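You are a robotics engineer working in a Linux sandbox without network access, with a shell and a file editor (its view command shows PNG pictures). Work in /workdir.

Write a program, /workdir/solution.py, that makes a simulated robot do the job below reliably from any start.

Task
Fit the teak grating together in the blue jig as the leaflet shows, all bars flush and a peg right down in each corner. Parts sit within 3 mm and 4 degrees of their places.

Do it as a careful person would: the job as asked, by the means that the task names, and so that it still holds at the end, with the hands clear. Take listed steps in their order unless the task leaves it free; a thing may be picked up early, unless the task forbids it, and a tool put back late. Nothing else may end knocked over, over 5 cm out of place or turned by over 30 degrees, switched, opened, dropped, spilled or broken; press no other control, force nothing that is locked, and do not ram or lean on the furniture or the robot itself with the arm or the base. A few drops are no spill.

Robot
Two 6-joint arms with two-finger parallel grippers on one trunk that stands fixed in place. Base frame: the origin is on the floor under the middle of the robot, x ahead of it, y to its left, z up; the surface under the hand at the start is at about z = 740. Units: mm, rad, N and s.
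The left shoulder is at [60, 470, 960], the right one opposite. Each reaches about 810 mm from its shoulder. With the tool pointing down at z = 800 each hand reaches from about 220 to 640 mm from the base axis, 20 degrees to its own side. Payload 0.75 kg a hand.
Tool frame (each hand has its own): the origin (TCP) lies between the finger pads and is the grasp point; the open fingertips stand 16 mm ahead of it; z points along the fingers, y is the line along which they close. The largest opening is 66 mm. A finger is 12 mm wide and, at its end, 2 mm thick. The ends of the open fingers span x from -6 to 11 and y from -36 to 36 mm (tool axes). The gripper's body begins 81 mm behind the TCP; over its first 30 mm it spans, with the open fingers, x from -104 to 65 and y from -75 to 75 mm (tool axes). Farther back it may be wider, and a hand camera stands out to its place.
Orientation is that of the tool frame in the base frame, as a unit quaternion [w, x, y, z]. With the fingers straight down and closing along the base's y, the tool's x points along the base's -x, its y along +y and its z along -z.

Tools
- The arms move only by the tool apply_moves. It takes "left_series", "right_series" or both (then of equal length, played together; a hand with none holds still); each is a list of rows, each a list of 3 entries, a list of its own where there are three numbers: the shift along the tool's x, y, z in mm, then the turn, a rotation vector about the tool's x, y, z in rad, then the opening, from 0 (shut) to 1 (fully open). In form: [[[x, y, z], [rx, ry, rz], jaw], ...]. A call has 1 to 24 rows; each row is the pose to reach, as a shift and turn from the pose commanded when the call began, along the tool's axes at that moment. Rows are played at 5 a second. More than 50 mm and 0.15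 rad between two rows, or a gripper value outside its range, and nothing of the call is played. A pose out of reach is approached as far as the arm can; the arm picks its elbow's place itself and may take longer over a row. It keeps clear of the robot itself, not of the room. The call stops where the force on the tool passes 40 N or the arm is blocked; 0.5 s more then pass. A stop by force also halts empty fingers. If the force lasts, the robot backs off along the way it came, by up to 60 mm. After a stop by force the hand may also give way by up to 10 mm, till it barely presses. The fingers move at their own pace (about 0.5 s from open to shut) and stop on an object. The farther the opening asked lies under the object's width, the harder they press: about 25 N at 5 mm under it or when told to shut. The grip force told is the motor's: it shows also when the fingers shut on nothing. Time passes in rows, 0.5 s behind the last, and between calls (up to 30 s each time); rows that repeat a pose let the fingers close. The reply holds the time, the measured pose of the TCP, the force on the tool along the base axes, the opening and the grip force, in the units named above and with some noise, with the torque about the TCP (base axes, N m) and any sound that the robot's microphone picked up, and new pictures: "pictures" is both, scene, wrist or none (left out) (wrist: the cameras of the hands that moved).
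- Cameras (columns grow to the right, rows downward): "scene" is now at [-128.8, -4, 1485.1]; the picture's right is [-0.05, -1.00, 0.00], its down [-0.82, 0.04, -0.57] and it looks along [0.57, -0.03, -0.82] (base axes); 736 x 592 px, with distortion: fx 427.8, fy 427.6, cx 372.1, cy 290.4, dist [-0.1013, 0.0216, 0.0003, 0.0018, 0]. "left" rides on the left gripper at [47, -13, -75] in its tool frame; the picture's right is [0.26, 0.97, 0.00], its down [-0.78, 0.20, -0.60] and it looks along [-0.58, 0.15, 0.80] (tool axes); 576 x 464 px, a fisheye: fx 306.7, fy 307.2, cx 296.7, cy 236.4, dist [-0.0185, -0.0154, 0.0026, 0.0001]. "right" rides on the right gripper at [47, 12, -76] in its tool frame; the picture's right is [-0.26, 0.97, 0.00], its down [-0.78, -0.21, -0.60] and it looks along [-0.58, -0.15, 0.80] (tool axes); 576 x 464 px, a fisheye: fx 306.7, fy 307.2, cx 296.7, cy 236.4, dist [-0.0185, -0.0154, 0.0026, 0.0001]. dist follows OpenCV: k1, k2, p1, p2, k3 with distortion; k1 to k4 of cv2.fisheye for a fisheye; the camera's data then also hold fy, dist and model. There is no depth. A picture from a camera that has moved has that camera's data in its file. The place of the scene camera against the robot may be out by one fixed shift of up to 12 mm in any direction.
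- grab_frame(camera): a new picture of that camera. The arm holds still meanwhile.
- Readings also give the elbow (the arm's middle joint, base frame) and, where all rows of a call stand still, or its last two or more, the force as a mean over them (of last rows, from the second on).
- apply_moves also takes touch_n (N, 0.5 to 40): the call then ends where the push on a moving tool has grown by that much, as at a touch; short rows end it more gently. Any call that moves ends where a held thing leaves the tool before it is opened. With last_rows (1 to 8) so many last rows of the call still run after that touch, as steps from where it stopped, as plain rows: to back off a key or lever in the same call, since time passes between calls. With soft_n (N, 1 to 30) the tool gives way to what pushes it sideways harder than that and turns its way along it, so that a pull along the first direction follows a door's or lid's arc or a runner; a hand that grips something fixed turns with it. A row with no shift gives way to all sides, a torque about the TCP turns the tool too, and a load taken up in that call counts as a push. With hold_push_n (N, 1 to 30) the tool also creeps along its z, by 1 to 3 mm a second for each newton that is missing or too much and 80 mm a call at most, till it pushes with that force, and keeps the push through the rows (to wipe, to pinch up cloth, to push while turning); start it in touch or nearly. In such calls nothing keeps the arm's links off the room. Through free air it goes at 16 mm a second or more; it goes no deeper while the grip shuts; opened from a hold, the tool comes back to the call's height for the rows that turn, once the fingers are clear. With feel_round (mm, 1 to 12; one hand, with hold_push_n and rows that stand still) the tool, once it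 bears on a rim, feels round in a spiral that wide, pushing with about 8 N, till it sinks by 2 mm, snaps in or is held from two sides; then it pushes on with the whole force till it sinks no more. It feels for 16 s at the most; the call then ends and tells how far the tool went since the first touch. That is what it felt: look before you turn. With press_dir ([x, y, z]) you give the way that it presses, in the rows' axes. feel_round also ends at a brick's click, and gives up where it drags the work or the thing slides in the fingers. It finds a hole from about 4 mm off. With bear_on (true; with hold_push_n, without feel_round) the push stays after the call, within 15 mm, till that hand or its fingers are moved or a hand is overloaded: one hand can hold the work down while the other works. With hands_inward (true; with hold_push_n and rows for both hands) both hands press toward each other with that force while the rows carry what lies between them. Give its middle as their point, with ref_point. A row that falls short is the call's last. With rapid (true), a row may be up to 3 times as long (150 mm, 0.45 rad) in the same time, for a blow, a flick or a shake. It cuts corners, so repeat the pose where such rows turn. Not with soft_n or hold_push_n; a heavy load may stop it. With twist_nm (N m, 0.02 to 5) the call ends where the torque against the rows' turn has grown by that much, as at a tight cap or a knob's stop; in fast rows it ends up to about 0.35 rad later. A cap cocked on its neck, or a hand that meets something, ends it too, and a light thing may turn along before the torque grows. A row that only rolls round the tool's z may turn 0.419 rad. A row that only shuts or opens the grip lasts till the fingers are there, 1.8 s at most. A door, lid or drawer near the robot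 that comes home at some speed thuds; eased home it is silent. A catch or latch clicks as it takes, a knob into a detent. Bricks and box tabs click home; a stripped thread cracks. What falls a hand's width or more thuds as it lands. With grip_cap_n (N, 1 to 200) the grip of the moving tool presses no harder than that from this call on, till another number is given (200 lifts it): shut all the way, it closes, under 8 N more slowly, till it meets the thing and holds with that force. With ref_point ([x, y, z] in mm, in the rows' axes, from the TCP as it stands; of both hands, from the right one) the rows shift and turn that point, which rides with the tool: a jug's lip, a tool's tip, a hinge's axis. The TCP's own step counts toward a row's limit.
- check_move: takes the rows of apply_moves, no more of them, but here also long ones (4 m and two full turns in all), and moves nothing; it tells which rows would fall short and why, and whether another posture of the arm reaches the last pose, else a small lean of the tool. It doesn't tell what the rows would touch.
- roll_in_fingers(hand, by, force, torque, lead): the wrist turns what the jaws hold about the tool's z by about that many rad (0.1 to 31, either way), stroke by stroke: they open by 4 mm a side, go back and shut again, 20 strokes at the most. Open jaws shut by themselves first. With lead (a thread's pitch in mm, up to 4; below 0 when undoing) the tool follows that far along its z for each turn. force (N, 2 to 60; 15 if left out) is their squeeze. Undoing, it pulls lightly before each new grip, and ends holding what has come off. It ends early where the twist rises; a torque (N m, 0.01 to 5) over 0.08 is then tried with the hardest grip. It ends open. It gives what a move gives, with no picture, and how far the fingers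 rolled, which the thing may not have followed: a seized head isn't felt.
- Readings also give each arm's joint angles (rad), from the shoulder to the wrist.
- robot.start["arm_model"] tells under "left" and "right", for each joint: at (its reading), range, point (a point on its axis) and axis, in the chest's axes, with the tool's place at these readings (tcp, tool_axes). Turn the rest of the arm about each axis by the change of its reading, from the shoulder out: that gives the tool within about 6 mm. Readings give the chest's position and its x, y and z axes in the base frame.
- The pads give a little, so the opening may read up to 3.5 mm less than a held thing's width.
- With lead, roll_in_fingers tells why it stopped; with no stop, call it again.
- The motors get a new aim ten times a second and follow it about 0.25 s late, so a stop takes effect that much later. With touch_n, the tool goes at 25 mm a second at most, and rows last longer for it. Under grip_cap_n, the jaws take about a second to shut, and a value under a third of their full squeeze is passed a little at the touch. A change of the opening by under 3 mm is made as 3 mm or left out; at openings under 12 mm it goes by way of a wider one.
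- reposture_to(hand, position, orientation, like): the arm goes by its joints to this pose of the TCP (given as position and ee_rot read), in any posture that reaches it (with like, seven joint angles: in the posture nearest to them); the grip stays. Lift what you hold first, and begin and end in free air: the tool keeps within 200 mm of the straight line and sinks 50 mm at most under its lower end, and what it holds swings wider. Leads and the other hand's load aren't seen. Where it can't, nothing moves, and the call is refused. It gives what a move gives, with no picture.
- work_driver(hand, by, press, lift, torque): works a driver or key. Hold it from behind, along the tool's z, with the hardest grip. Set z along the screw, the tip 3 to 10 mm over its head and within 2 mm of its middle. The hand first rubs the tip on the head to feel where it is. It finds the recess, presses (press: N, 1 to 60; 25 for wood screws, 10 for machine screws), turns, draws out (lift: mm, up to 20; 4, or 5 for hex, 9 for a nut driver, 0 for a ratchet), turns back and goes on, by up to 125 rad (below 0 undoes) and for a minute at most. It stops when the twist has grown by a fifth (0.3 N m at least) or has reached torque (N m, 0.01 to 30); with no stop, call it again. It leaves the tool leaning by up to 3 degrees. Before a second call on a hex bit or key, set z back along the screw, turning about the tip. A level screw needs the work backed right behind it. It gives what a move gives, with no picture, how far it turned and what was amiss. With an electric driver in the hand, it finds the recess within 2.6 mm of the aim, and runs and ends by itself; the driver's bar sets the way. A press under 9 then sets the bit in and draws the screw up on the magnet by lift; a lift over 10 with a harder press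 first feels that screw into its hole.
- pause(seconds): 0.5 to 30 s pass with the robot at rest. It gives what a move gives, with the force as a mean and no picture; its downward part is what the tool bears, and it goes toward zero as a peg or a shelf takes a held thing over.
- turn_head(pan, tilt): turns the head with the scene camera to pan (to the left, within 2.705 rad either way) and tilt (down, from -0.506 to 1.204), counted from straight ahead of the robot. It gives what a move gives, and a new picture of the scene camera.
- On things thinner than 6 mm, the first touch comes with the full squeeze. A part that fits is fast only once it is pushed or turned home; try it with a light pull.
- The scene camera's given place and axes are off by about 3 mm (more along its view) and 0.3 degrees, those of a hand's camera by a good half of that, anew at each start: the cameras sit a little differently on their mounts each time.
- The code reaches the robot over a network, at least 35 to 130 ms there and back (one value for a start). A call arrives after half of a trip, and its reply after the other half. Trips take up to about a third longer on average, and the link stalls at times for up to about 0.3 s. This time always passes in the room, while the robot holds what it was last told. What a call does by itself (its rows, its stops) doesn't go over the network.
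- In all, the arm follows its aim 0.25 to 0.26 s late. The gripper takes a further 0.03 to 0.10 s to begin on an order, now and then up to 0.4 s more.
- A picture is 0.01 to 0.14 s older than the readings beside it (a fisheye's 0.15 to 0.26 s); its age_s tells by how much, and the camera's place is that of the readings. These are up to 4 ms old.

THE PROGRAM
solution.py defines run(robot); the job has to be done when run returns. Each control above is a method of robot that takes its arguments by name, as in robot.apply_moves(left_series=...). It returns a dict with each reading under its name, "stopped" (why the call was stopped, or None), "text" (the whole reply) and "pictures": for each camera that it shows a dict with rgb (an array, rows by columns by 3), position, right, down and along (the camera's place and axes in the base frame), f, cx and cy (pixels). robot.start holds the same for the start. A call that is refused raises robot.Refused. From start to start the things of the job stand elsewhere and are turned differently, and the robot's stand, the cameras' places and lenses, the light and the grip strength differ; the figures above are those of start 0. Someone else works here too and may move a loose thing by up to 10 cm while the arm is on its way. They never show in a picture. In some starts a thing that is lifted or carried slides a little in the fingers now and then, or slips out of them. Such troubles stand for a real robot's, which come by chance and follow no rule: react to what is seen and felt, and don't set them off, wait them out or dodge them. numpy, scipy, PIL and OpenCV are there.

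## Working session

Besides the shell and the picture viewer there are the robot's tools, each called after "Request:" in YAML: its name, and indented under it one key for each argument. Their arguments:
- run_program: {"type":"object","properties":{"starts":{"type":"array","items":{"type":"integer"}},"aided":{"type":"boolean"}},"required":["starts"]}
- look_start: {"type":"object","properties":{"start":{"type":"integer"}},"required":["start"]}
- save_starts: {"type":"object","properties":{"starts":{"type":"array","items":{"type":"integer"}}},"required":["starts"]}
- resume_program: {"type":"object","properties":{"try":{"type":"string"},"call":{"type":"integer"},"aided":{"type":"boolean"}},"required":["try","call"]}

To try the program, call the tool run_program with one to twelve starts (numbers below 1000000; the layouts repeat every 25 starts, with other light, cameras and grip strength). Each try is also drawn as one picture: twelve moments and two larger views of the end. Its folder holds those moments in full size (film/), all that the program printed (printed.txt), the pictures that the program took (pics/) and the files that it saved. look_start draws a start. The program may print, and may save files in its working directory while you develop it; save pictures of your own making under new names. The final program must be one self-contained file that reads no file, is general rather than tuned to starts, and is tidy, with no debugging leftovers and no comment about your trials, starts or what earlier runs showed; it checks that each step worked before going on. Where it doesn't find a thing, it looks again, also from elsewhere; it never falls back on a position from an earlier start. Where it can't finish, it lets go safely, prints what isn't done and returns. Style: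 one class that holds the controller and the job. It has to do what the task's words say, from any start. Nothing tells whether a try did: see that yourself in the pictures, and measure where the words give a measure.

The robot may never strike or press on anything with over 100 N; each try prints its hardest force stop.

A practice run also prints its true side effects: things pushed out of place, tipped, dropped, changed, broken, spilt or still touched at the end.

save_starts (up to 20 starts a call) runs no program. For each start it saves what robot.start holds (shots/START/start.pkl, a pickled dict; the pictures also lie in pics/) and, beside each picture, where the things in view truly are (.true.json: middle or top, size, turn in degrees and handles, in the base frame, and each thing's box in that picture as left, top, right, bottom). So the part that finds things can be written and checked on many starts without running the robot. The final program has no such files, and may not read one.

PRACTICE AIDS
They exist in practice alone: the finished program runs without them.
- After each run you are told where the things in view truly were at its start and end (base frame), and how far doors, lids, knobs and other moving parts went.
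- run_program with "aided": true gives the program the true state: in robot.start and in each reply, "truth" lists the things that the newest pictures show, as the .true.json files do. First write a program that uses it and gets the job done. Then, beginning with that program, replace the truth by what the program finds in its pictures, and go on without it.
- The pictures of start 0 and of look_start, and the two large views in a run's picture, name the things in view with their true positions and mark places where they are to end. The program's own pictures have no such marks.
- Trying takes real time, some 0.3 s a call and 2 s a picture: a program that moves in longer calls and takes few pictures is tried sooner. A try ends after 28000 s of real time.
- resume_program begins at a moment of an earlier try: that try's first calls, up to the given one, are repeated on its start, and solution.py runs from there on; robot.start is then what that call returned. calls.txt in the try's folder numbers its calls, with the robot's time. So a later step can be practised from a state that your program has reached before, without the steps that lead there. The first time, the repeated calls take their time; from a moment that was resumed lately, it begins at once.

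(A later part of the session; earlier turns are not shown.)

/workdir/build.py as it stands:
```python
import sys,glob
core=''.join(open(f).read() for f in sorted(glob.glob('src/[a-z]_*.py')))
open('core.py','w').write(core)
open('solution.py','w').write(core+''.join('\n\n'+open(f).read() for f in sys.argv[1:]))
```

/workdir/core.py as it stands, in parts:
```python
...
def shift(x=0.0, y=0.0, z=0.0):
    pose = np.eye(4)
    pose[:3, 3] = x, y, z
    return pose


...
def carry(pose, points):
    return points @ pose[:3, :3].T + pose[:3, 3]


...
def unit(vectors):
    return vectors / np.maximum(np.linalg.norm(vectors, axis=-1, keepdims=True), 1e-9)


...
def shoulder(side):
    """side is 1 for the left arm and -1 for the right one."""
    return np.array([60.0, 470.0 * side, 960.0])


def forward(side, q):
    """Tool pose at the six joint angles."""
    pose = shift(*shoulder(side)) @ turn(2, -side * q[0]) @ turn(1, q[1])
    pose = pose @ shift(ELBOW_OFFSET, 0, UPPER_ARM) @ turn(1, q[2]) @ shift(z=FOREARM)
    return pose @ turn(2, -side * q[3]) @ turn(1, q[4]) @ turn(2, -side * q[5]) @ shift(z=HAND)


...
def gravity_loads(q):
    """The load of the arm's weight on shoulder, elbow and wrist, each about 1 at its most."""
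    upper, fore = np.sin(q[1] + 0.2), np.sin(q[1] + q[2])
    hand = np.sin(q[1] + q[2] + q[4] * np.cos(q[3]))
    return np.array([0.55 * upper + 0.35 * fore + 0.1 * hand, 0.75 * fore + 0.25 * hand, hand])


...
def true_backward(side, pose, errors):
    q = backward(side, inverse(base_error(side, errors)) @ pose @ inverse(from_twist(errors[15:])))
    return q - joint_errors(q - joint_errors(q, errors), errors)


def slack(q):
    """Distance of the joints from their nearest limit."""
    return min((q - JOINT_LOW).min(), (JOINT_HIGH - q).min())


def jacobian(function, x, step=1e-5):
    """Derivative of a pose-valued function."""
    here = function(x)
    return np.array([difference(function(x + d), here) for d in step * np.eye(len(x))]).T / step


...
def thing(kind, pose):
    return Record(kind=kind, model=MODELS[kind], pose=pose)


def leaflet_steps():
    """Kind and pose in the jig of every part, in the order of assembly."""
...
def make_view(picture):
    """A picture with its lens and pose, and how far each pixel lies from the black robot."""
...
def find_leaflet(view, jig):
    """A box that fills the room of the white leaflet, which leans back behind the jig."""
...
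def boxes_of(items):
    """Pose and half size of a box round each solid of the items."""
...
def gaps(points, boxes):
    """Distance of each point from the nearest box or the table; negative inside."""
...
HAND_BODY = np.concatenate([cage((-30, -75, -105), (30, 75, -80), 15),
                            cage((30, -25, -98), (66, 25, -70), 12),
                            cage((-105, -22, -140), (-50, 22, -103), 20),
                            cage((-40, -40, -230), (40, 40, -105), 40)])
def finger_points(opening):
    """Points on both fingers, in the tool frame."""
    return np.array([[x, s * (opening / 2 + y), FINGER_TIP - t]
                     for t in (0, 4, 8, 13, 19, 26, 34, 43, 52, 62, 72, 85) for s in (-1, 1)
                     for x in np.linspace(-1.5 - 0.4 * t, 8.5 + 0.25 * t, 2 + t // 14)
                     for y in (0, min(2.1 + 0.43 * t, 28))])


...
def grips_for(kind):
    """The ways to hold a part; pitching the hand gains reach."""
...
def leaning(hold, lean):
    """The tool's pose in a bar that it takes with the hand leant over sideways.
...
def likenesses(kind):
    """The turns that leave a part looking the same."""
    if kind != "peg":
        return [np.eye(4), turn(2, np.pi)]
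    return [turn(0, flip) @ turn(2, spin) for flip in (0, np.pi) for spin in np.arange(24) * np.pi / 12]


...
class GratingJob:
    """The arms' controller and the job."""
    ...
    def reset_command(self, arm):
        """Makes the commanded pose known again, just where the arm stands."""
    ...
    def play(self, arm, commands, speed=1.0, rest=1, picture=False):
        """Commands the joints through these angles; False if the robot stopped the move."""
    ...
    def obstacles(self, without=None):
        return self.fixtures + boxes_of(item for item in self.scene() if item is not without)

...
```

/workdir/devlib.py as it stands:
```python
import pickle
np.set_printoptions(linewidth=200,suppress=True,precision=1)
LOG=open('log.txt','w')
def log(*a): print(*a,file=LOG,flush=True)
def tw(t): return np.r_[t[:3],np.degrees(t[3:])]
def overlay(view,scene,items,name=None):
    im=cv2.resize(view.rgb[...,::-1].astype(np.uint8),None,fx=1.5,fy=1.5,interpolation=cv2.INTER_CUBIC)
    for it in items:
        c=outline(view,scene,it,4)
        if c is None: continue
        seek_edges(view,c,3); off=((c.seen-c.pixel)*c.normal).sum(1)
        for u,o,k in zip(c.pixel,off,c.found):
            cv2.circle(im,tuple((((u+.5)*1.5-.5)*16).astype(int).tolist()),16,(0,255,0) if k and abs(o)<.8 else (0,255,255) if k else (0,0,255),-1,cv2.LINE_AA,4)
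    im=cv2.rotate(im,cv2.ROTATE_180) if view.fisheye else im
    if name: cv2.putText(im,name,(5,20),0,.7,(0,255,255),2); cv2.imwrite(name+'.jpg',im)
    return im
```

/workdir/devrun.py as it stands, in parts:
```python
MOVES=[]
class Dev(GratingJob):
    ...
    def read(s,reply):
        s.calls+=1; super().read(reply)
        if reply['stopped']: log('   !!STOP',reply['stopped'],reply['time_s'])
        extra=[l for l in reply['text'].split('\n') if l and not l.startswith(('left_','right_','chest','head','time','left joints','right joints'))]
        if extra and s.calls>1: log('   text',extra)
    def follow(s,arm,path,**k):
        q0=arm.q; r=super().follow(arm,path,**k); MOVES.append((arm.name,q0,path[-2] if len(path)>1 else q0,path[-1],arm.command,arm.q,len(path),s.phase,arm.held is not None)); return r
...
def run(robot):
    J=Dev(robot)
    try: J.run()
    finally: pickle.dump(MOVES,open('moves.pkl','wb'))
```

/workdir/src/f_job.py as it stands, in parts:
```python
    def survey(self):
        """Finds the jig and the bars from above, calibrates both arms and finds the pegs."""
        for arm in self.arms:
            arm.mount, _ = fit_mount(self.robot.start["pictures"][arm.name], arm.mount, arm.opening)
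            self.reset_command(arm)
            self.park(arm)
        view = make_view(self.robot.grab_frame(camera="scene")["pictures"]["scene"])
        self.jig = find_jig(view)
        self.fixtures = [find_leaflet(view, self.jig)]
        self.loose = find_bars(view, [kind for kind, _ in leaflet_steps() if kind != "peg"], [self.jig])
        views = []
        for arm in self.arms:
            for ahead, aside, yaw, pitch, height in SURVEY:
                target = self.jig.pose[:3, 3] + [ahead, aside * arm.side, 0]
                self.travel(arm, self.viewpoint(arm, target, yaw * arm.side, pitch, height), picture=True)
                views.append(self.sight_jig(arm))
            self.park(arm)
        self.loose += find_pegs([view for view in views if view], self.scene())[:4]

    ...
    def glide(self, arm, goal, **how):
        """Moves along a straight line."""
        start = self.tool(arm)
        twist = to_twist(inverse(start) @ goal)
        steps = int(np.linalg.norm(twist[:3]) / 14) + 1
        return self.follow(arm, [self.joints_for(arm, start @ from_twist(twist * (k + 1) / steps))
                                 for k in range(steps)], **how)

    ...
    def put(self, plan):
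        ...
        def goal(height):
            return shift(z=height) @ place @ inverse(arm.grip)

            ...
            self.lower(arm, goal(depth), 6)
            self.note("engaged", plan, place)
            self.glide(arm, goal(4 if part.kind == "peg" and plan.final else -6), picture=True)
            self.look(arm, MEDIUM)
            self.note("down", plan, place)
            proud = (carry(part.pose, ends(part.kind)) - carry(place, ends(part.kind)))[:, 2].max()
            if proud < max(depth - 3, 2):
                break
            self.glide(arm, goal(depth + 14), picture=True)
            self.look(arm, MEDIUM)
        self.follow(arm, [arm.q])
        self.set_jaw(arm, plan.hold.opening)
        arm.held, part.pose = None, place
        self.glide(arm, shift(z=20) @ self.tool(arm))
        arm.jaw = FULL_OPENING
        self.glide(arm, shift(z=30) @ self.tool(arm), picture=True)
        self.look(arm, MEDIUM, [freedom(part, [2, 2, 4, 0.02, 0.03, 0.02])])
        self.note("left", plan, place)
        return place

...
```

View /workdir/v/m1.jpg

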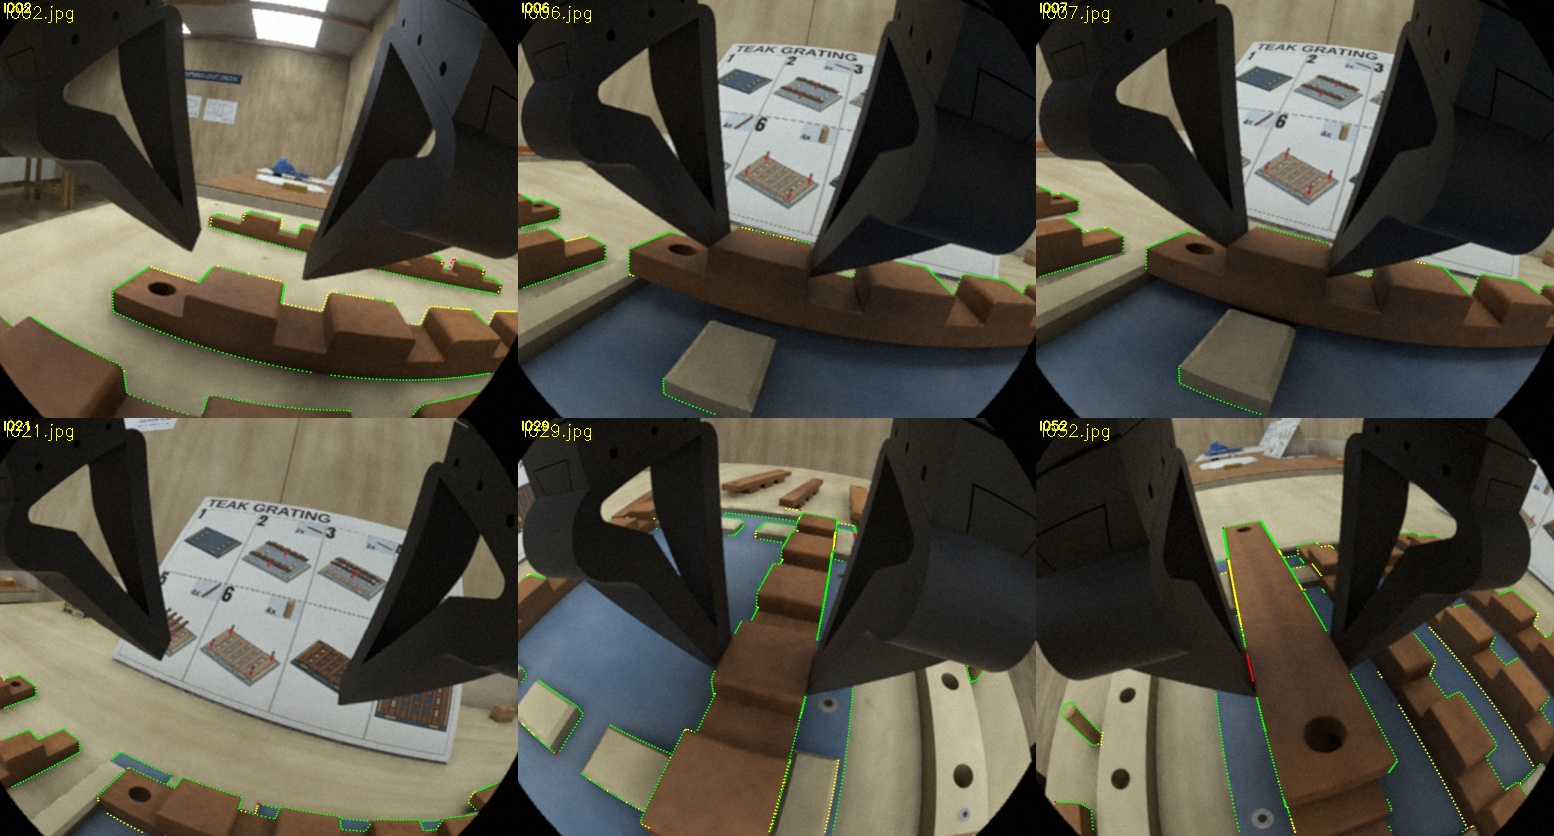

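```bash
cd /workdir
python - <<'E'
p='src/f_job.py'; s=open(p).read()
s=s.replace("""                break
            self.glide(arm, goal(depth + 14), picture=True)""","""                break
            self.reset_command(arm)
            self.glide(arm, goal(depth + 14), picture=True)""")
s=s.replace("        self.follow(arm, [arm.q])\n","        self.reset_command(arm)\n")
open(p,'w').write(s)
p='devrun.py'; s=open(p).read()
s=s.replace("MOVES=[]","MOVES=[];READS=[]")
s=s.replace("        if reply['stopped']:","        READS.append({k:v for k,v in reply.items() if k not in('pictures','truth','arm_model')})\n        if reply['stopped']:",1)
s=s.replace("    def follow(s,","    def play(s,arm,*a,**k):\n        r=super().play(arm,*a,**k); READS[-1].update(arm=arm.name,cmd=arm.command,q=arm.q,phase=s.phase); return r\n    def reset_command(s,arm):\n        super().reset_command(arm); READS[-1].update(arm=arm.name,cmd=arm.command,q=arm.q,phase='reset')\n    def follow(s,",1)
s=s.replace("finally: pickle.dump(MOVES,open('moves.pkl','wb'))","finally: pickle.dump(MOVES,open('moves.pkl','wb')); pickle.dump(READS,open('reads.pkl','wb'))")
open(p,'w').write(s)
E
python build.py devlib.py devrun.py
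```

```text
(no output)
```

Request:
run_program:
  starts: [0]

```text
start 0: the program ran to its end; ended at 335 s after 196 calls; force stops 0; side effects: none; picture: runs/015_start0/film.png
truly, at the start (base frame, mm): long frame rail middle [544.0, 458.0, 750.0], turned 178.0 degrees; long bearer middle [620.0, 349.0, 750.0], turned 20.0 degrees; long bearer middle [367.0, 254.0, 750.0], turned 80.0 degrees; long frame rail middle [566.0, 219.0, 750.0], turned 5.0 degrees; short frame rail middle [406.0, -381.0, 750.0], turned -91.0 degrees; cross slat middle [330.0, -278.0, 750.0], turned -89.0 degrees; cross slat middle [462.0, -420.0, 750.0], turned -93.0 degrees; cross slat middle [514.0, -415.0, 750.0], turned -90.0 degrees; cross slat middle [752.0, -430.0, 750.0], turned -46.0 degrees; short frame rail middle [573.0, -386.0, 750.0], turned -85.0 degrees; oak peg middle [348.0, 15.0, 755.0], turned -90.0 degrees; oak peg middle [381.0, -53.0, 755.0], turned -30.0 degrees; oak peg middle [326.0, -124.0, 755.0], turned 51.0 degrees; oak peg middle [486.0, -279.0, 755.0], turned 47.0 degrees
truly, at the end (base frame, mm): long frame rail middle [596.0, -60.0, 762.0], turned 90.0 degrees; long bearer middle [540.0, -60.0, 762.0], turned -90.0 degrees; long bearer middle [490.0, -60.0, 762.0], turned 90.0 degrees; long frame rail middle [434.0, -60.0, 762.0], turned -90.0 degrees; short frame rail middle [378.0, -462.0, 750.0], turned -92.0 degrees; cross slat middle [330.0, -278.0, 750.0], turned -89.0 degrees; cross slat middle [462.0, -420.0, 750.0], turned -93.0 degrees; cross slat middle [514.0, -415.0, 750.0], turned -90.0 degrees; cross slat middle [752.0, -430.0, 750.0], turned -46.0 degrees; short frame rail middle [573.0,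 -386.0, 750.0], turned -85.0 degrees; oak peg middle [348.0, 15.0, 755.0], turned -90.0 degrees; oak peg middle [381.0, -53.0, 755.0], turned -30.0 degrees; oak peg middle [326.0, -124.0, 755.0], turned 51.0 degrees; oak peg middle [486.0, -279.0, 755.0], turned 47.0 degrees
Not done: short frame rail
```

```bash
cd /workdir && grep -E "TAKE|aim|engaged|down|left \[|STOP|text|took" runs/015_start0/log.txt | cut -c1-150; cat > t14.py <<'E'
from core import *
import pickle,sys
np.set_printoptions(linewidth=220,suppress=True,precision=2)
R=[r for r in pickle.load(open(sys.argv[1]+'/reads.pkl','rb')) if 'arm' in r]
for n,side in(('left',1),('right',-1)):
    L=[];T=[]
    for r in R:
        if r['arm']!=n: continue
        Jm=jacobian(lambda q:forward(side,q),r['q']); w=np.r_[np.array(r[n+'_force'])/1000,r[n+'_ft_torque']]
        T.append(-Jm.T@w); L.append(r['cmd']-r['q'])
    L=np.array(L);T=np.array(T)
    for j in range(6):
        A=np.c_[L[:,j],np.ones(len(L))]; c=np.linalg.lstsq(A,T[:,j],rcond=None)[0]
        print(n,j,c,'res',np.std(A@c-T[:,j]).round(3),'sdT',T[:,j].std().round(3),'sdL',(L[:,j].std()*1000).round(1))
    if n=='left':
        for i in range(16,40): print((L[i]*1000).round(0),T[i])
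E
python t14.py runs/015_start0
```

```text
TAKE long frame rail [544.9 465.8 750. ] left STAGE cost 8.8 at [-99.8   0.    0.5] pitch 0.05 w 30.0 lean 0.0 call 19
    aim 1.5 True [6.6 0.3] h 8.6
  took True opening 29.4
    aim 1.5 False [5.3] h 2.2
    aim 0.8 False [0.9 2.  1.3 0.9 1.2 1. ] h 4.7
    aim 0.8 True [2.1 2.6 0.8] h 7.3
    aim 0.8 True [1.1 1.1 0.8 0.7] h 3.7
   engaged [-0.8 -0.1 -1.  -0.6 -0.1 -1. ] F [-10.9, 11.7, 5.6] lag [ 0.8  2.9 -8.1 -2.3  5.1  2.2]
   down [ 0.3 -1.4 -1.   0.2 -1.4 -0.5] F [-9.6, 10.1, 6.4] lag [ -0.9   5.8 -21.    3.1  -3.7  -4.8]
   left [ 0.2 -0.7  0.3  0.3 -0.7 -0.3] F [-1.5, 3.7, -5.8] lag [ -0.8 -60.7   8.4   1.6 -13.9  -0.6]
TAKE long frame rail [466.7 -58.4 770. ] right final cost 4.1 at [-47.3   0.    0.5] pitch 0.75 w 30.0 lean 0.0 call 57
    aim 1.5 True [3.4 0.6] h 6.3
  took True opening 29.4
    aim 1.5 True [1.2] h 2.8
    aim 0.8 True [1.3 1.6 0.8] h 4.0
   engaged [0.8 0.2 6.6 1.1 0.2 8.6] F [5.2, 1.1, 7.3] lag [  2.    1.6 -11.2 -11.9   5.7  15. ]
   down [2.4 1.  7.3 3.4 1.  7.2] F [-17.0, -6.8, 11.3] lag [ -0.6  16.4 -27.3  -3.1   5.4   7.9]
    aim 1.5 True [0.9] h 4.1
    aim 0.8 False [1.1 1.8 1.6] h -0.5
   engaged [-2.3  0.1  4.1 -1.1  0.1  2.7] F [5.0, 1.2, 2.0] lag [ -2.7  -1.1 -10.1   6.1   5.3  -4.2]
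   down [0.2 1.  0.7 0.1 1.  0.9] F [-3.0, -6.1, 8.5] lag [ -3.4  -1.1 -18.5  12.1 -15.2 -14.3]
   left [ 0.  -0.3  1.6  0.9 -0.3 -0.1] F [-1.3, -0.9, -4.8] lag [  0.2 -54.5  -6.6   5.5  -4.3  -2.4]
TAKE long frame rail [568.5 221.7 750. ] left final cost 1.0 at [-49.    0.    0.5] pitch 0.25 w 30.0 lean 0.0 call 96
    aim 1.5 True [2.8 2.5 1.6 0.5] h 7.6
  took True opening 29.4
    aim 1.5 False [2.1] h 3.3
    aim 0.8 False [1.  1.2 1.7 2.2 1.9 1.6] h 4.5
    aim 0.8 True [2.3 1.8 0.7] h 6.0
   engaged [-0.3  1.1  4.7 -0.6  1.1  3.3] F [2.4, -2.1, 2.9] lag [-0.7 -3.3 -4.5  1.7  0.7  0.5]
   down [-0.3 -0.5 -0.4 -0.7 -0.5 -0.3] F [-1.2, 3.5, 11.0] lag [-0.3  2.1 -2.1  3.2 -9.  -2. ]
   left [-0.1 -0.4  0.8 -0.2 -0.3 -0.7] F [-1.1, 0.2, -6.3] lag [ -0.2 -56.7  -2.6   0.9  -9.6   4.3]
TAKE long bearer [621.3 355.2 750. ] left final cost 7.4 at [-100.     1.3    4.2] pitch 0.45 w 31.2 lean -0.0 call 127
    aim 1.5 True [2.3 1.1] h 8.9
  took True opening 30.4
    aim 1.5 False [1.9] h 1.4
    aim 0.8 False [1.  1.4 1.  1.1] h 6.6
   engaged [-0.4  0.7  5.3  0.1  0.7  4.2] F [-7.3, 8.6, 5.4] lag [-0.4 -3.5 -2.6 -0.5 -2.5  0.1]
   down [ 1.9 -0.6 -1.2  0.2 -0.6  0.8] F [1.9, -2.4, 8.1] lag [  0.7  -4.3   1.   -3.4 -11.1  11. ]
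   left [ 0.4 -0.4 -0.6 -0.2 -0.4 -0.1] F [8.6, -9.9, -4.3] lag [ -0.  -49.3 -17.4  -2.6  14.9  -1.8]
TAKE long bearer [361.6 259.1 750. ] left final cost 1.9 at [-48.3   0.    0.5] pitch 0.45 w 18.0 lean 0.0 call 157
    aim 1.5 True [6.1 2.9 1.8 0.4] h 8.4
  took True opening 17.3
    aim 1.5 False [1.6] h 4.2
    aim 0.8 False [1.5 1.1 0.9 1.7 2. ] h 1.4
    aim 0.8 True [1.2 1.5 0.6] h 4.1
   engaged [-1.5  1.   4.2 -1.1  1.   3.4] F [-9.8, 8.4, 3.5] lag [ -1.1   3.3 -20.8  -0.5  11.5   7.2]
   down [ 0.2 -0.6 -0.4 -1.2 -0.6 -0.3] F [-19.7, 18.3, 8.4] lag [  1.3   0.8 -11.5   2.4 -13.5  -3. ]
   left [-0.1  0.1  1.1 -0.8  0.1 -0.3] F [-1.2, 1.2, -5.0] lag [ -1.3 -68.8  11.2   6.3  -8.4  -6.5]
TAKE short frame rail [ 406.3 -382.2  750. ] right STAGE cost 6.4 at [-49.8   0.    0.5] pitch 0.05 w 30.0 lean 0.0 call 194
  took False opening 65.6
left 0 [8.03 0.04] res 0.561 sdT 0.561 sdL 2.1
left 1 [56.55  0.99] res 1.846 sdT 2.133 sdL 18.9
left 2 [100.39   0.06] res 2.207 sdT 2.451 sdL 10.6
left 3 [13.48  0.02] res 0.173 sdT 0.182 sdL 4.1
left 4 [19.12 -0.29] res 1.788 sdT 1.794 sdL 7.6
left 5 [1.03 0.01] res 0.032 sdT 0.032 sdL 5.3
[  4. -12. -13.   1.   5.  -2.] [ 0.3  -1.91 -3.23  0.21 -2.66 -0.02]
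[  1.  -1.  17.  -0. -15.  -1.] [ 0.26 10.5   7.32 -0.25  2.08 -0.03]
[  1. -60.   5.   2.  -7.   1.] [ 0.67 -0.38  3.36  0.13  3.51  0.01]
[ -2. -53.  -9.   7.  10.  -5.] [ 0.57 -0.45  3.12  0.21  3.51  0.04]
[ -2. -10.  -9.   4.  -7.  -4.] [-0.82 -0.92 -2.44 -0.05 -2.2  -0.01]
[ -0. -28.   6.   1.  -3.  -1.] [ 0.05  0.57  0.84 -0.03  0.6   0.01]
[ -1. -29.   5.  -1. -11.   0.] [ 0.13  1.48  2.34  0.02  1.52 -0.04]
[  0. -26.   2.  -0. -11.   2.] [-0.24 -2.57 -4.34  0.21 -3.03 -0.01]
[  0. -27.   4.  -0.  -6.  -1.] [0.56 1.48 2.5  0.15 1.66 0.04]
[ -0. -28.  -8.   2.  -1.  -2.] [ 0.06 -3.04 -3.74  0.24 -2.18 -0.01]
[ -0. -26.  -9.   3.   0.  -2.] [ 0.    1.5   2.97 -0.03  2.11  0.01]
[ -0. -30.  -1.   3. -12.  -4.] [ 0.36 -0.98 -1.37  0.18 -0.99  0.01]
[ -1. -27.  -8.   4.  -1.  -5.] [ 0.45  0.29  1.29  0.07  1.02 -0.03]
[  2.   3. -39.  -1.  18.   3.] [-0.2  -2.96 -5.27  0.13 -4.01  0.04]
[ -1. -29. -25.   3.   4.  -0.] [ 0.08 -2.67 -2.54  0.23 -1.31  0.02]
[ -1. -25. -23.   4.   6.  -0.] [-0.55 -3.66 -4.16  0.04 -2.5  -0.  ]
[ -1.   1. -24.   2.  10.  -0.] [ 0.35  0.34 -0.59  0.09 -0.94 -0.02]
[ -1.   1. -26.   2.  11.  -0.] [ 0.63  0.24 -0.77  0.22 -1.06 -0.01]
[ -4. -24.  -7.   6.   2.  -8.] [ 0.36  5.16  5.78 -0.06  3.22 -0.05]
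[ -2. -54. -21.   2.   8.   1.] [-0.38 -3.47 -0.82  0.09  0.96 -0.02]
[  3. -30.   2.  -1.  -1.   5.] [-0.05 -0.8  -0.16  0.07  0.27  0.04]
[  1. -25.  -3.   4.  -4.   2.] [-0.61 -3.09 -4.06  0.01 -2.65  0.03]
[  1. -26.  -1.   4.  -5.   2.] [-0.14 -2.66 -3.73  0.09 -2.54 -0.  ]
[ 1.  3. -8. -2.  5.  2.] [ 0.08  0.85 -2.32  0.1  -2.73  0.01]
right 0 [-33.24   0.09] res 1.128 sdT 1.131 sdL 2.5
right 1 [53.48  1.12] res 1.339 sdT 1.671 sdL 18.7
right 2 [108.17   0.78] res 1.996 sdT 2.215 sdL 8.9
right 3 [20.95 -0.01] res 0.291 sdT 0.316 sdL 5.9
right 4 [45.19  0.05] res 1.825 sdT 1.845 sdL 6.0
right 5 [0.75 0.01] res 0.044 sdT 0.045 sdL 6.9
```

```bash
cd /workdir && cat > t14.py <<'E'
from core import *
import pickle,sys
np.set_printoptions(linewidth=220,suppress=True,precision=2)
R=[r for r in pickle.load(open(sys.argv[1]+'/reads.pkl','rb')) if 'arm' in r]
n,side='left',1
R=[r for r in R if r['arm']==n]
F=np.array([r[n+'_force'] for r in R]); Tq=np.array([r[n+'_ft_torque'] for r in R]); L=np.array([r['cmd']-r['q'] for r in R]); Q=np.array([r['q'] for r in R])
Js=[jacobian(lambda q:forward(side,q),q) for q in Q]
for mode in ('full','pinv','three'):
    rows=[]
    for Jm,l,q in zip(Js,L,Q):
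        Jm=Jm*np.array([1e-3]*3+[1]*3)[:,None]
        A={'full':np.linalg.inv(Jm.T)[:3],'pinv':np.linalg.pinv(Jm[:3].T),'three':np.c_[np.linalg.inv(Jm[:3,:3].T),np.zeros((3,3))]}[mode]
        g=gravity_loads(q)
        rows.append(np.c_[A*l,A,A[:,[1,2,4]]*g])
    X=np.concatenate(rows); c=np.linalg.lstsq(X,-F.ravel(),rcond=None)[0]
    print(mode,c,np.std((X@c+F.ravel()).reshape(-1,3),0),F.std(0))
for i in range(18,44):
    o=unit(forward(side,Q[i])[:2,3]-shoulder(side)[:2]); print(R[i]['phase'][:3],'dq',((Q[i]-Q[i-1])*1000).round(),'dc',((R[i]['cmd']-R[i-1]['cmd'])*1000).round(),'lag',(L[i]*1000).round(),'F',np.r_[F[i,:2]@o,F[i,:2]@[-o[1],o[0]],F[i,2]].round(1))
E
python t14.py runs/015_start0
```

```text
full [ 68.97  49.3   37.93  80.96 -82.92 -31.23  -0.32  -0.87  -0.1   -0.07  -0.62   0.32   2.24  -0.14   1.28] [5.4  5.15 3.36] [7.01 6.57 3.98]
pinv [  1.62 110.67 248.18 118.83 219.69  -0.     0.14  -0.97  -1.04   0.19  -2.45   0.     2.48   6.48  -2.47] [5.19 4.98 2.15] [7.01 6.57 3.98]
three [18.33 80.28 24.42 -0.    0.   -0.    0.03  0.5   1.47  0.    0.    0.    1.51 -2.48  0.  ] [5.87 5.51 2.48] [7.01 6.57 3.98]
aim dq [  5. -27.  16. -10. -12.   5.] dc [  5. -86.   4.  -8.  -4.   7.] lag [  1. -60.   5.   2.  -7.   1.] F [19.3  1.2 -5.7]
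aim dq [ -0. -11.   6.   0.  -2.  -0.] dc [-3. -4. -8.  6. 14. -6.] lag [ -2. -53.  -9.   7.  10.  -5.] F [17.   1.  -5.8]
aim dq [ -0.  12.  -3.   7. -12.  -4.] dc [ -1.  54.  -3.   3. -29.  -3.] lag [ -2. -10.  -9.   4.  -7.  -4.] F [-9.4 -1.3  1.7]
aim dq [ 0.  1. -0. -1. 12.  1.] dc [  2. -17.  15.  -4.  16.   4.] lag [ -0. -28.   6.   1.  -3.  -1.] F [2.7 0.1 0.1]
aim dq [-2.  1.  2.  1. -7. -5.] dc [ -2.   1.   1.  -1. -15.  -4.] lag [ -1. -29.   5.  -1. -11.   0.] F [9.  0.2 0.4]
aim dq [-0. -1. -6.  0. -1.  4.] dc [ 1.  1. -9.  1. -2.  6.] lag [  0. -26.   2.  -0. -11.   2.] F [-16.4  -0.5  -0.1]
aim dq [-0. -0.  6.  0. -6.  1.] dc [-0. -1.  9.  0. -1. -2.] lag [  0. -27.   4.  -0.  -6.  -1.] F [9.8 1.1 0.2]
aim dq [ 0.  1. -3. -5.  8. -1.] dc [ -0.  -0. -15.  -2.  13.  -3.] lag [ -0. -28.  -8.   2.  -1.  -2.] F [-12.    0.   -2.1]
aim dq [  0.  -2.  16.   5. -12.   2.] dc [  0.   1.  15.   5. -11.   2.] lag [ -0. -26.  -9.   3.   0.  -2.] F [12.2  0.1 -0.5]
aim dq [  0.   3. -22.  -3.  21.  -1.] dc [  0.  -2. -14.  -4.   9.  -3.] lag [ -0. -30.  -1.   3. -12.  -4.] F [-4.1  0.7 -0.2]
 dq [  0.  -3.   7.  -2. -10.   1.] dc [0. 0. 0. 0. 0. 0.] lag [ -1. -27.  -8.   4.  -1.  -5.] F [ 6.8  0.8 -0.9]
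aim dq [ 13.  40. -69. -35.  65.  27.] dc [  16.   70. -100.  -40.   84.   34.] lag [  2.   3. -39.  -1.  18.   3.] F [-21.1  -0.3   0.8]
aim dq [  1.   1. -18.  -5.  18.   0.] dc [ -2. -31.  -4.  -1.   4.  -3.] lag [ -1. -29. -25.   3.   4.  -0.] F [-6.6  0.2 -2.7]
aim dq [-1. -3. -6.  2. -1.  0.] dc [-2.  1. -4.  3.  1.  0.] lag [ -1. -25. -23.   4.   6.  -0.] F [-13.3  -1.   -2.8]
aim dq [ 1.  8. -2. -2. -2.  0.] dc [ 1. 34. -4. -4.  2.  0.] lag [ -1.   1. -24.   2.  10.  -0.] F [-3.7  0.6  2. ]
 dq [ 0. -0.  1.  0. -1.  0.] dc [0. 0. 0. 0. 0. 0.] lag [ -1.   1. -26.   2.  11.  -0.] F [-4.5  1.1  2. ]
aim dq [ -4.  -4.  44.  18. -44.  -6.] dc [ -6. -29.  63.  21. -52. -14.] lag [ -4. -24.  -7.   6.   2.  -8.] F [18.2  0.6  4. ]
aim dq [ -4.  -5.  -8.   5.   6. -13.] dc [ -1. -35. -22.   1.  11.  -3.] lag [ -2. -54. -21.   2.   8.   1.] F [ 5.1 -0.7 -7.4]
aim dq [-0.  2. -5. -1.  9.  5.] dc [ 5. 26. 17. -3.  1.  8.] lag [  3. -30.   2.  -1.  -1.   5.] F [ 1.2 -0.  -1.8]
aim dq [ 3. -2.  5. -6. -5.  4.] dc [ 1.  2.  0. -1. -8.  1.] lag [  1. -25.  -3.   4.  -4.   2.] F [-13.8  -1.   -1.4]
 dq [-0.  1. -2. -0.  1.  0.] dc [0. 0. 0. 0. 0. 0.] lag [  1. -26.  -1.   4.  -5.   2.] F [-13.2  -0.3  -0.8]
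 dq [-1.  8.  4.  2. -6. -2.] dc [-1. 37. -3. -4.  4. -2.] lag [ 1.  3. -8. -2.  5.  2.] F [-16.    0.1   5.6]
 dq [ 1.  1. -1. -2. -8.  1.] dc [ -1.   4. -14.   4. -17.  -6.] lag [ -1.   6. -21.   3.  -4.  -5.] F [-13.9  -0.1   6.4]
res dq [-0.  0. -1. -0.  1. -0.] dc [  1. -33.  17.  -3.   3.   5.] lag [  0. -28.  -3.   0.  -2.   0.] F [-0.3 -0.2 -0.8]
 dq [ 1. -0.  7. -2. -7.  1.] dc [0. 0. 0. 0. 0. 0.] lag [ -1. -27. -10.   2.   5.  -1.] F [13.8  0.2 -0.1]
 dq [  0. -34. -11.  -1.  36.   1.] dc [  1. -55. -21.  -2.  37.   6.] lag [ -0. -49. -20.   1.   6.   4.] F [ 1.4  0.  -5.4]
```

```bash
cd /workdir
cat > t12.py <<'E'
from core import *
import pickle,time,sys
np.set_printoptions(linewidth=200,suppress=True,precision=2)
for s in (2,8):
  D=pickle.load(open(f'runs/009_start{s}/data.pkl','rb')); v=make_view(D['scene'])
  J=GratingJob(Record(start=D['start'])); J.jig=thing('jig',D['jig']); J.fixtures=[find_leaflet(v,J.jig)]
  for a,b in zip(J.arms,D['arms']): a.errors=b.errors.copy(); a.errors[6:9]*=[1.8,1.35,1]
  J.fitted=[thing(k,J.jig.pose@p) for k,p in leaflet_steps()[:9]]
  part=max([thing(k,p) for k,p in pickle.load(open(f'/tmp/loose{s}.pkl','rb')) if k=='cross slat'],key=lambda t:t.pose[0,3]); pose=part.pose
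  print(pose[:3,3])
  boxes=J.obstacles()+boxes_of([part]); arm=J.arms[1]
  for hold in grips_for('cross slat')[:4]:
    for lean in (.45,.55,.65):
        best=[]
        for like in likenesses('cross slat'):
          for sg in (1,-1):
            T=pose@like@leaning(hold,lean*sg)
            q=true_backward(arm.side,T,arm.errors);q2=true_backward(arm.side,shift(z=40)@T,arm.errors)
            best.append((slack(q),slack(q2),gaps(carry(T,finger_points(hold.opening)),boxes).min(),gaps(carry(T,finger_points(hold.opening+8)),boxes).min(),gaps(carry(T,HAND_BODY),boxes).min(),q[4],T[2,2],-np.linalg.norm(T[:3,3]-200*T[:3,2]-shoulder(-1))))
        print(hold.cost,lean,np.array(max(best,key=lambda b:b[-1])))
E
python t12.py
```

```text
[ 729.05 -201.08  750.  ]
0.1 0.45 [  -0.17   -0.14    1.51    0.46   54.96    1.06   -0.9  -620.61]
0.1 0.55 [   0.02    0.1     1.48   -0.61   53.4     0.72   -0.85 -601.4 ]
0.1 0.65 [   0.11    0.19    0.65   -1.62   42.5     0.49   -0.8  -583.54]
0.5 0.45 [  -0.18   -0.14    1.31   -0.43   44.82    1.07   -0.87 -622.35]
0.5 0.55 [  -0.      0.07    0.64   -1.45   41.97    0.76   -0.83 -603.69]
0.5 0.65 [   0.09    0.17    0.01   -2.41   36.02    0.55   -0.77 -586.36]
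0.9 0.45 [  -0.2    -0.14    0.47   -1.27   35.84    1.12   -0.81 -630.84]
0.9 0.55 [  -0.13   -0.04   -0.16   -2.25   35.84    0.95   -0.77 -613.64]
0.9 0.65 [   0.      0.09   -0.74   -3.16   26.74    0.73   -0.72 -597.7 ]
1.24 0.45 [  -0.23   -0.16   -0.19   -1.93   30.49    1.19   -0.73 -642.95]
1.24 0.55 [  -0.24   -0.18   -0.78   -2.87   26.02    1.11   -0.69 -627.6 ]
1.24 0.65 [  -0.17   -0.06   -1.32   -3.74   16.93    0.97   -0.65 -613.4 ]
[ 753.98 -261.72  750.  ]
0.1 0.45 [  -0.17   -0.14    1.51    0.46   54.96    1.11   -0.9  -617.06]
0.1 0.55 [   0.02    0.09    1.48   -0.61   53.4     0.79   -0.85 -598.46]
0.1 0.65 [   0.1     0.18    0.65   -1.62   42.5     0.57   -0.8  -581.22]
0.5 0.45 [  -0.11   -0.04    1.31   -0.43   44.82    1.01   -0.87 -610.49]
0.5 0.55 [   0.05    0.13    0.64   -1.45   41.97    0.71   -0.83 -592.18]
0.5 0.65 [   0.13    0.2     0.01   -2.41   36.02    0.5    -0.77 -575.19]
0.9 0.45 [  -0.15   -0.06    0.47   -1.27   35.84    1.04   -0.81 -611.09]
0.9 0.55 [   0.02    0.1    -0.16   -2.25   35.84    0.76   -0.77 -593.98]
0.9 0.65 [   0.09    0.17   -0.74   -3.16   26.74    0.59   -0.72 -578.15]
1.24 0.45 [  -0.23   -0.16   -0.19   -1.93   30.49    1.12   -0.73 -617.22]
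1.24 0.55 [  -0.07    0.03   -0.78   -2.87   26.02    0.9    -0.69 -601.81]
1.24 0.65 [   0.02    0.11   -1.32   -3.74   16.93    0.75   -0.65 -587.57]
```

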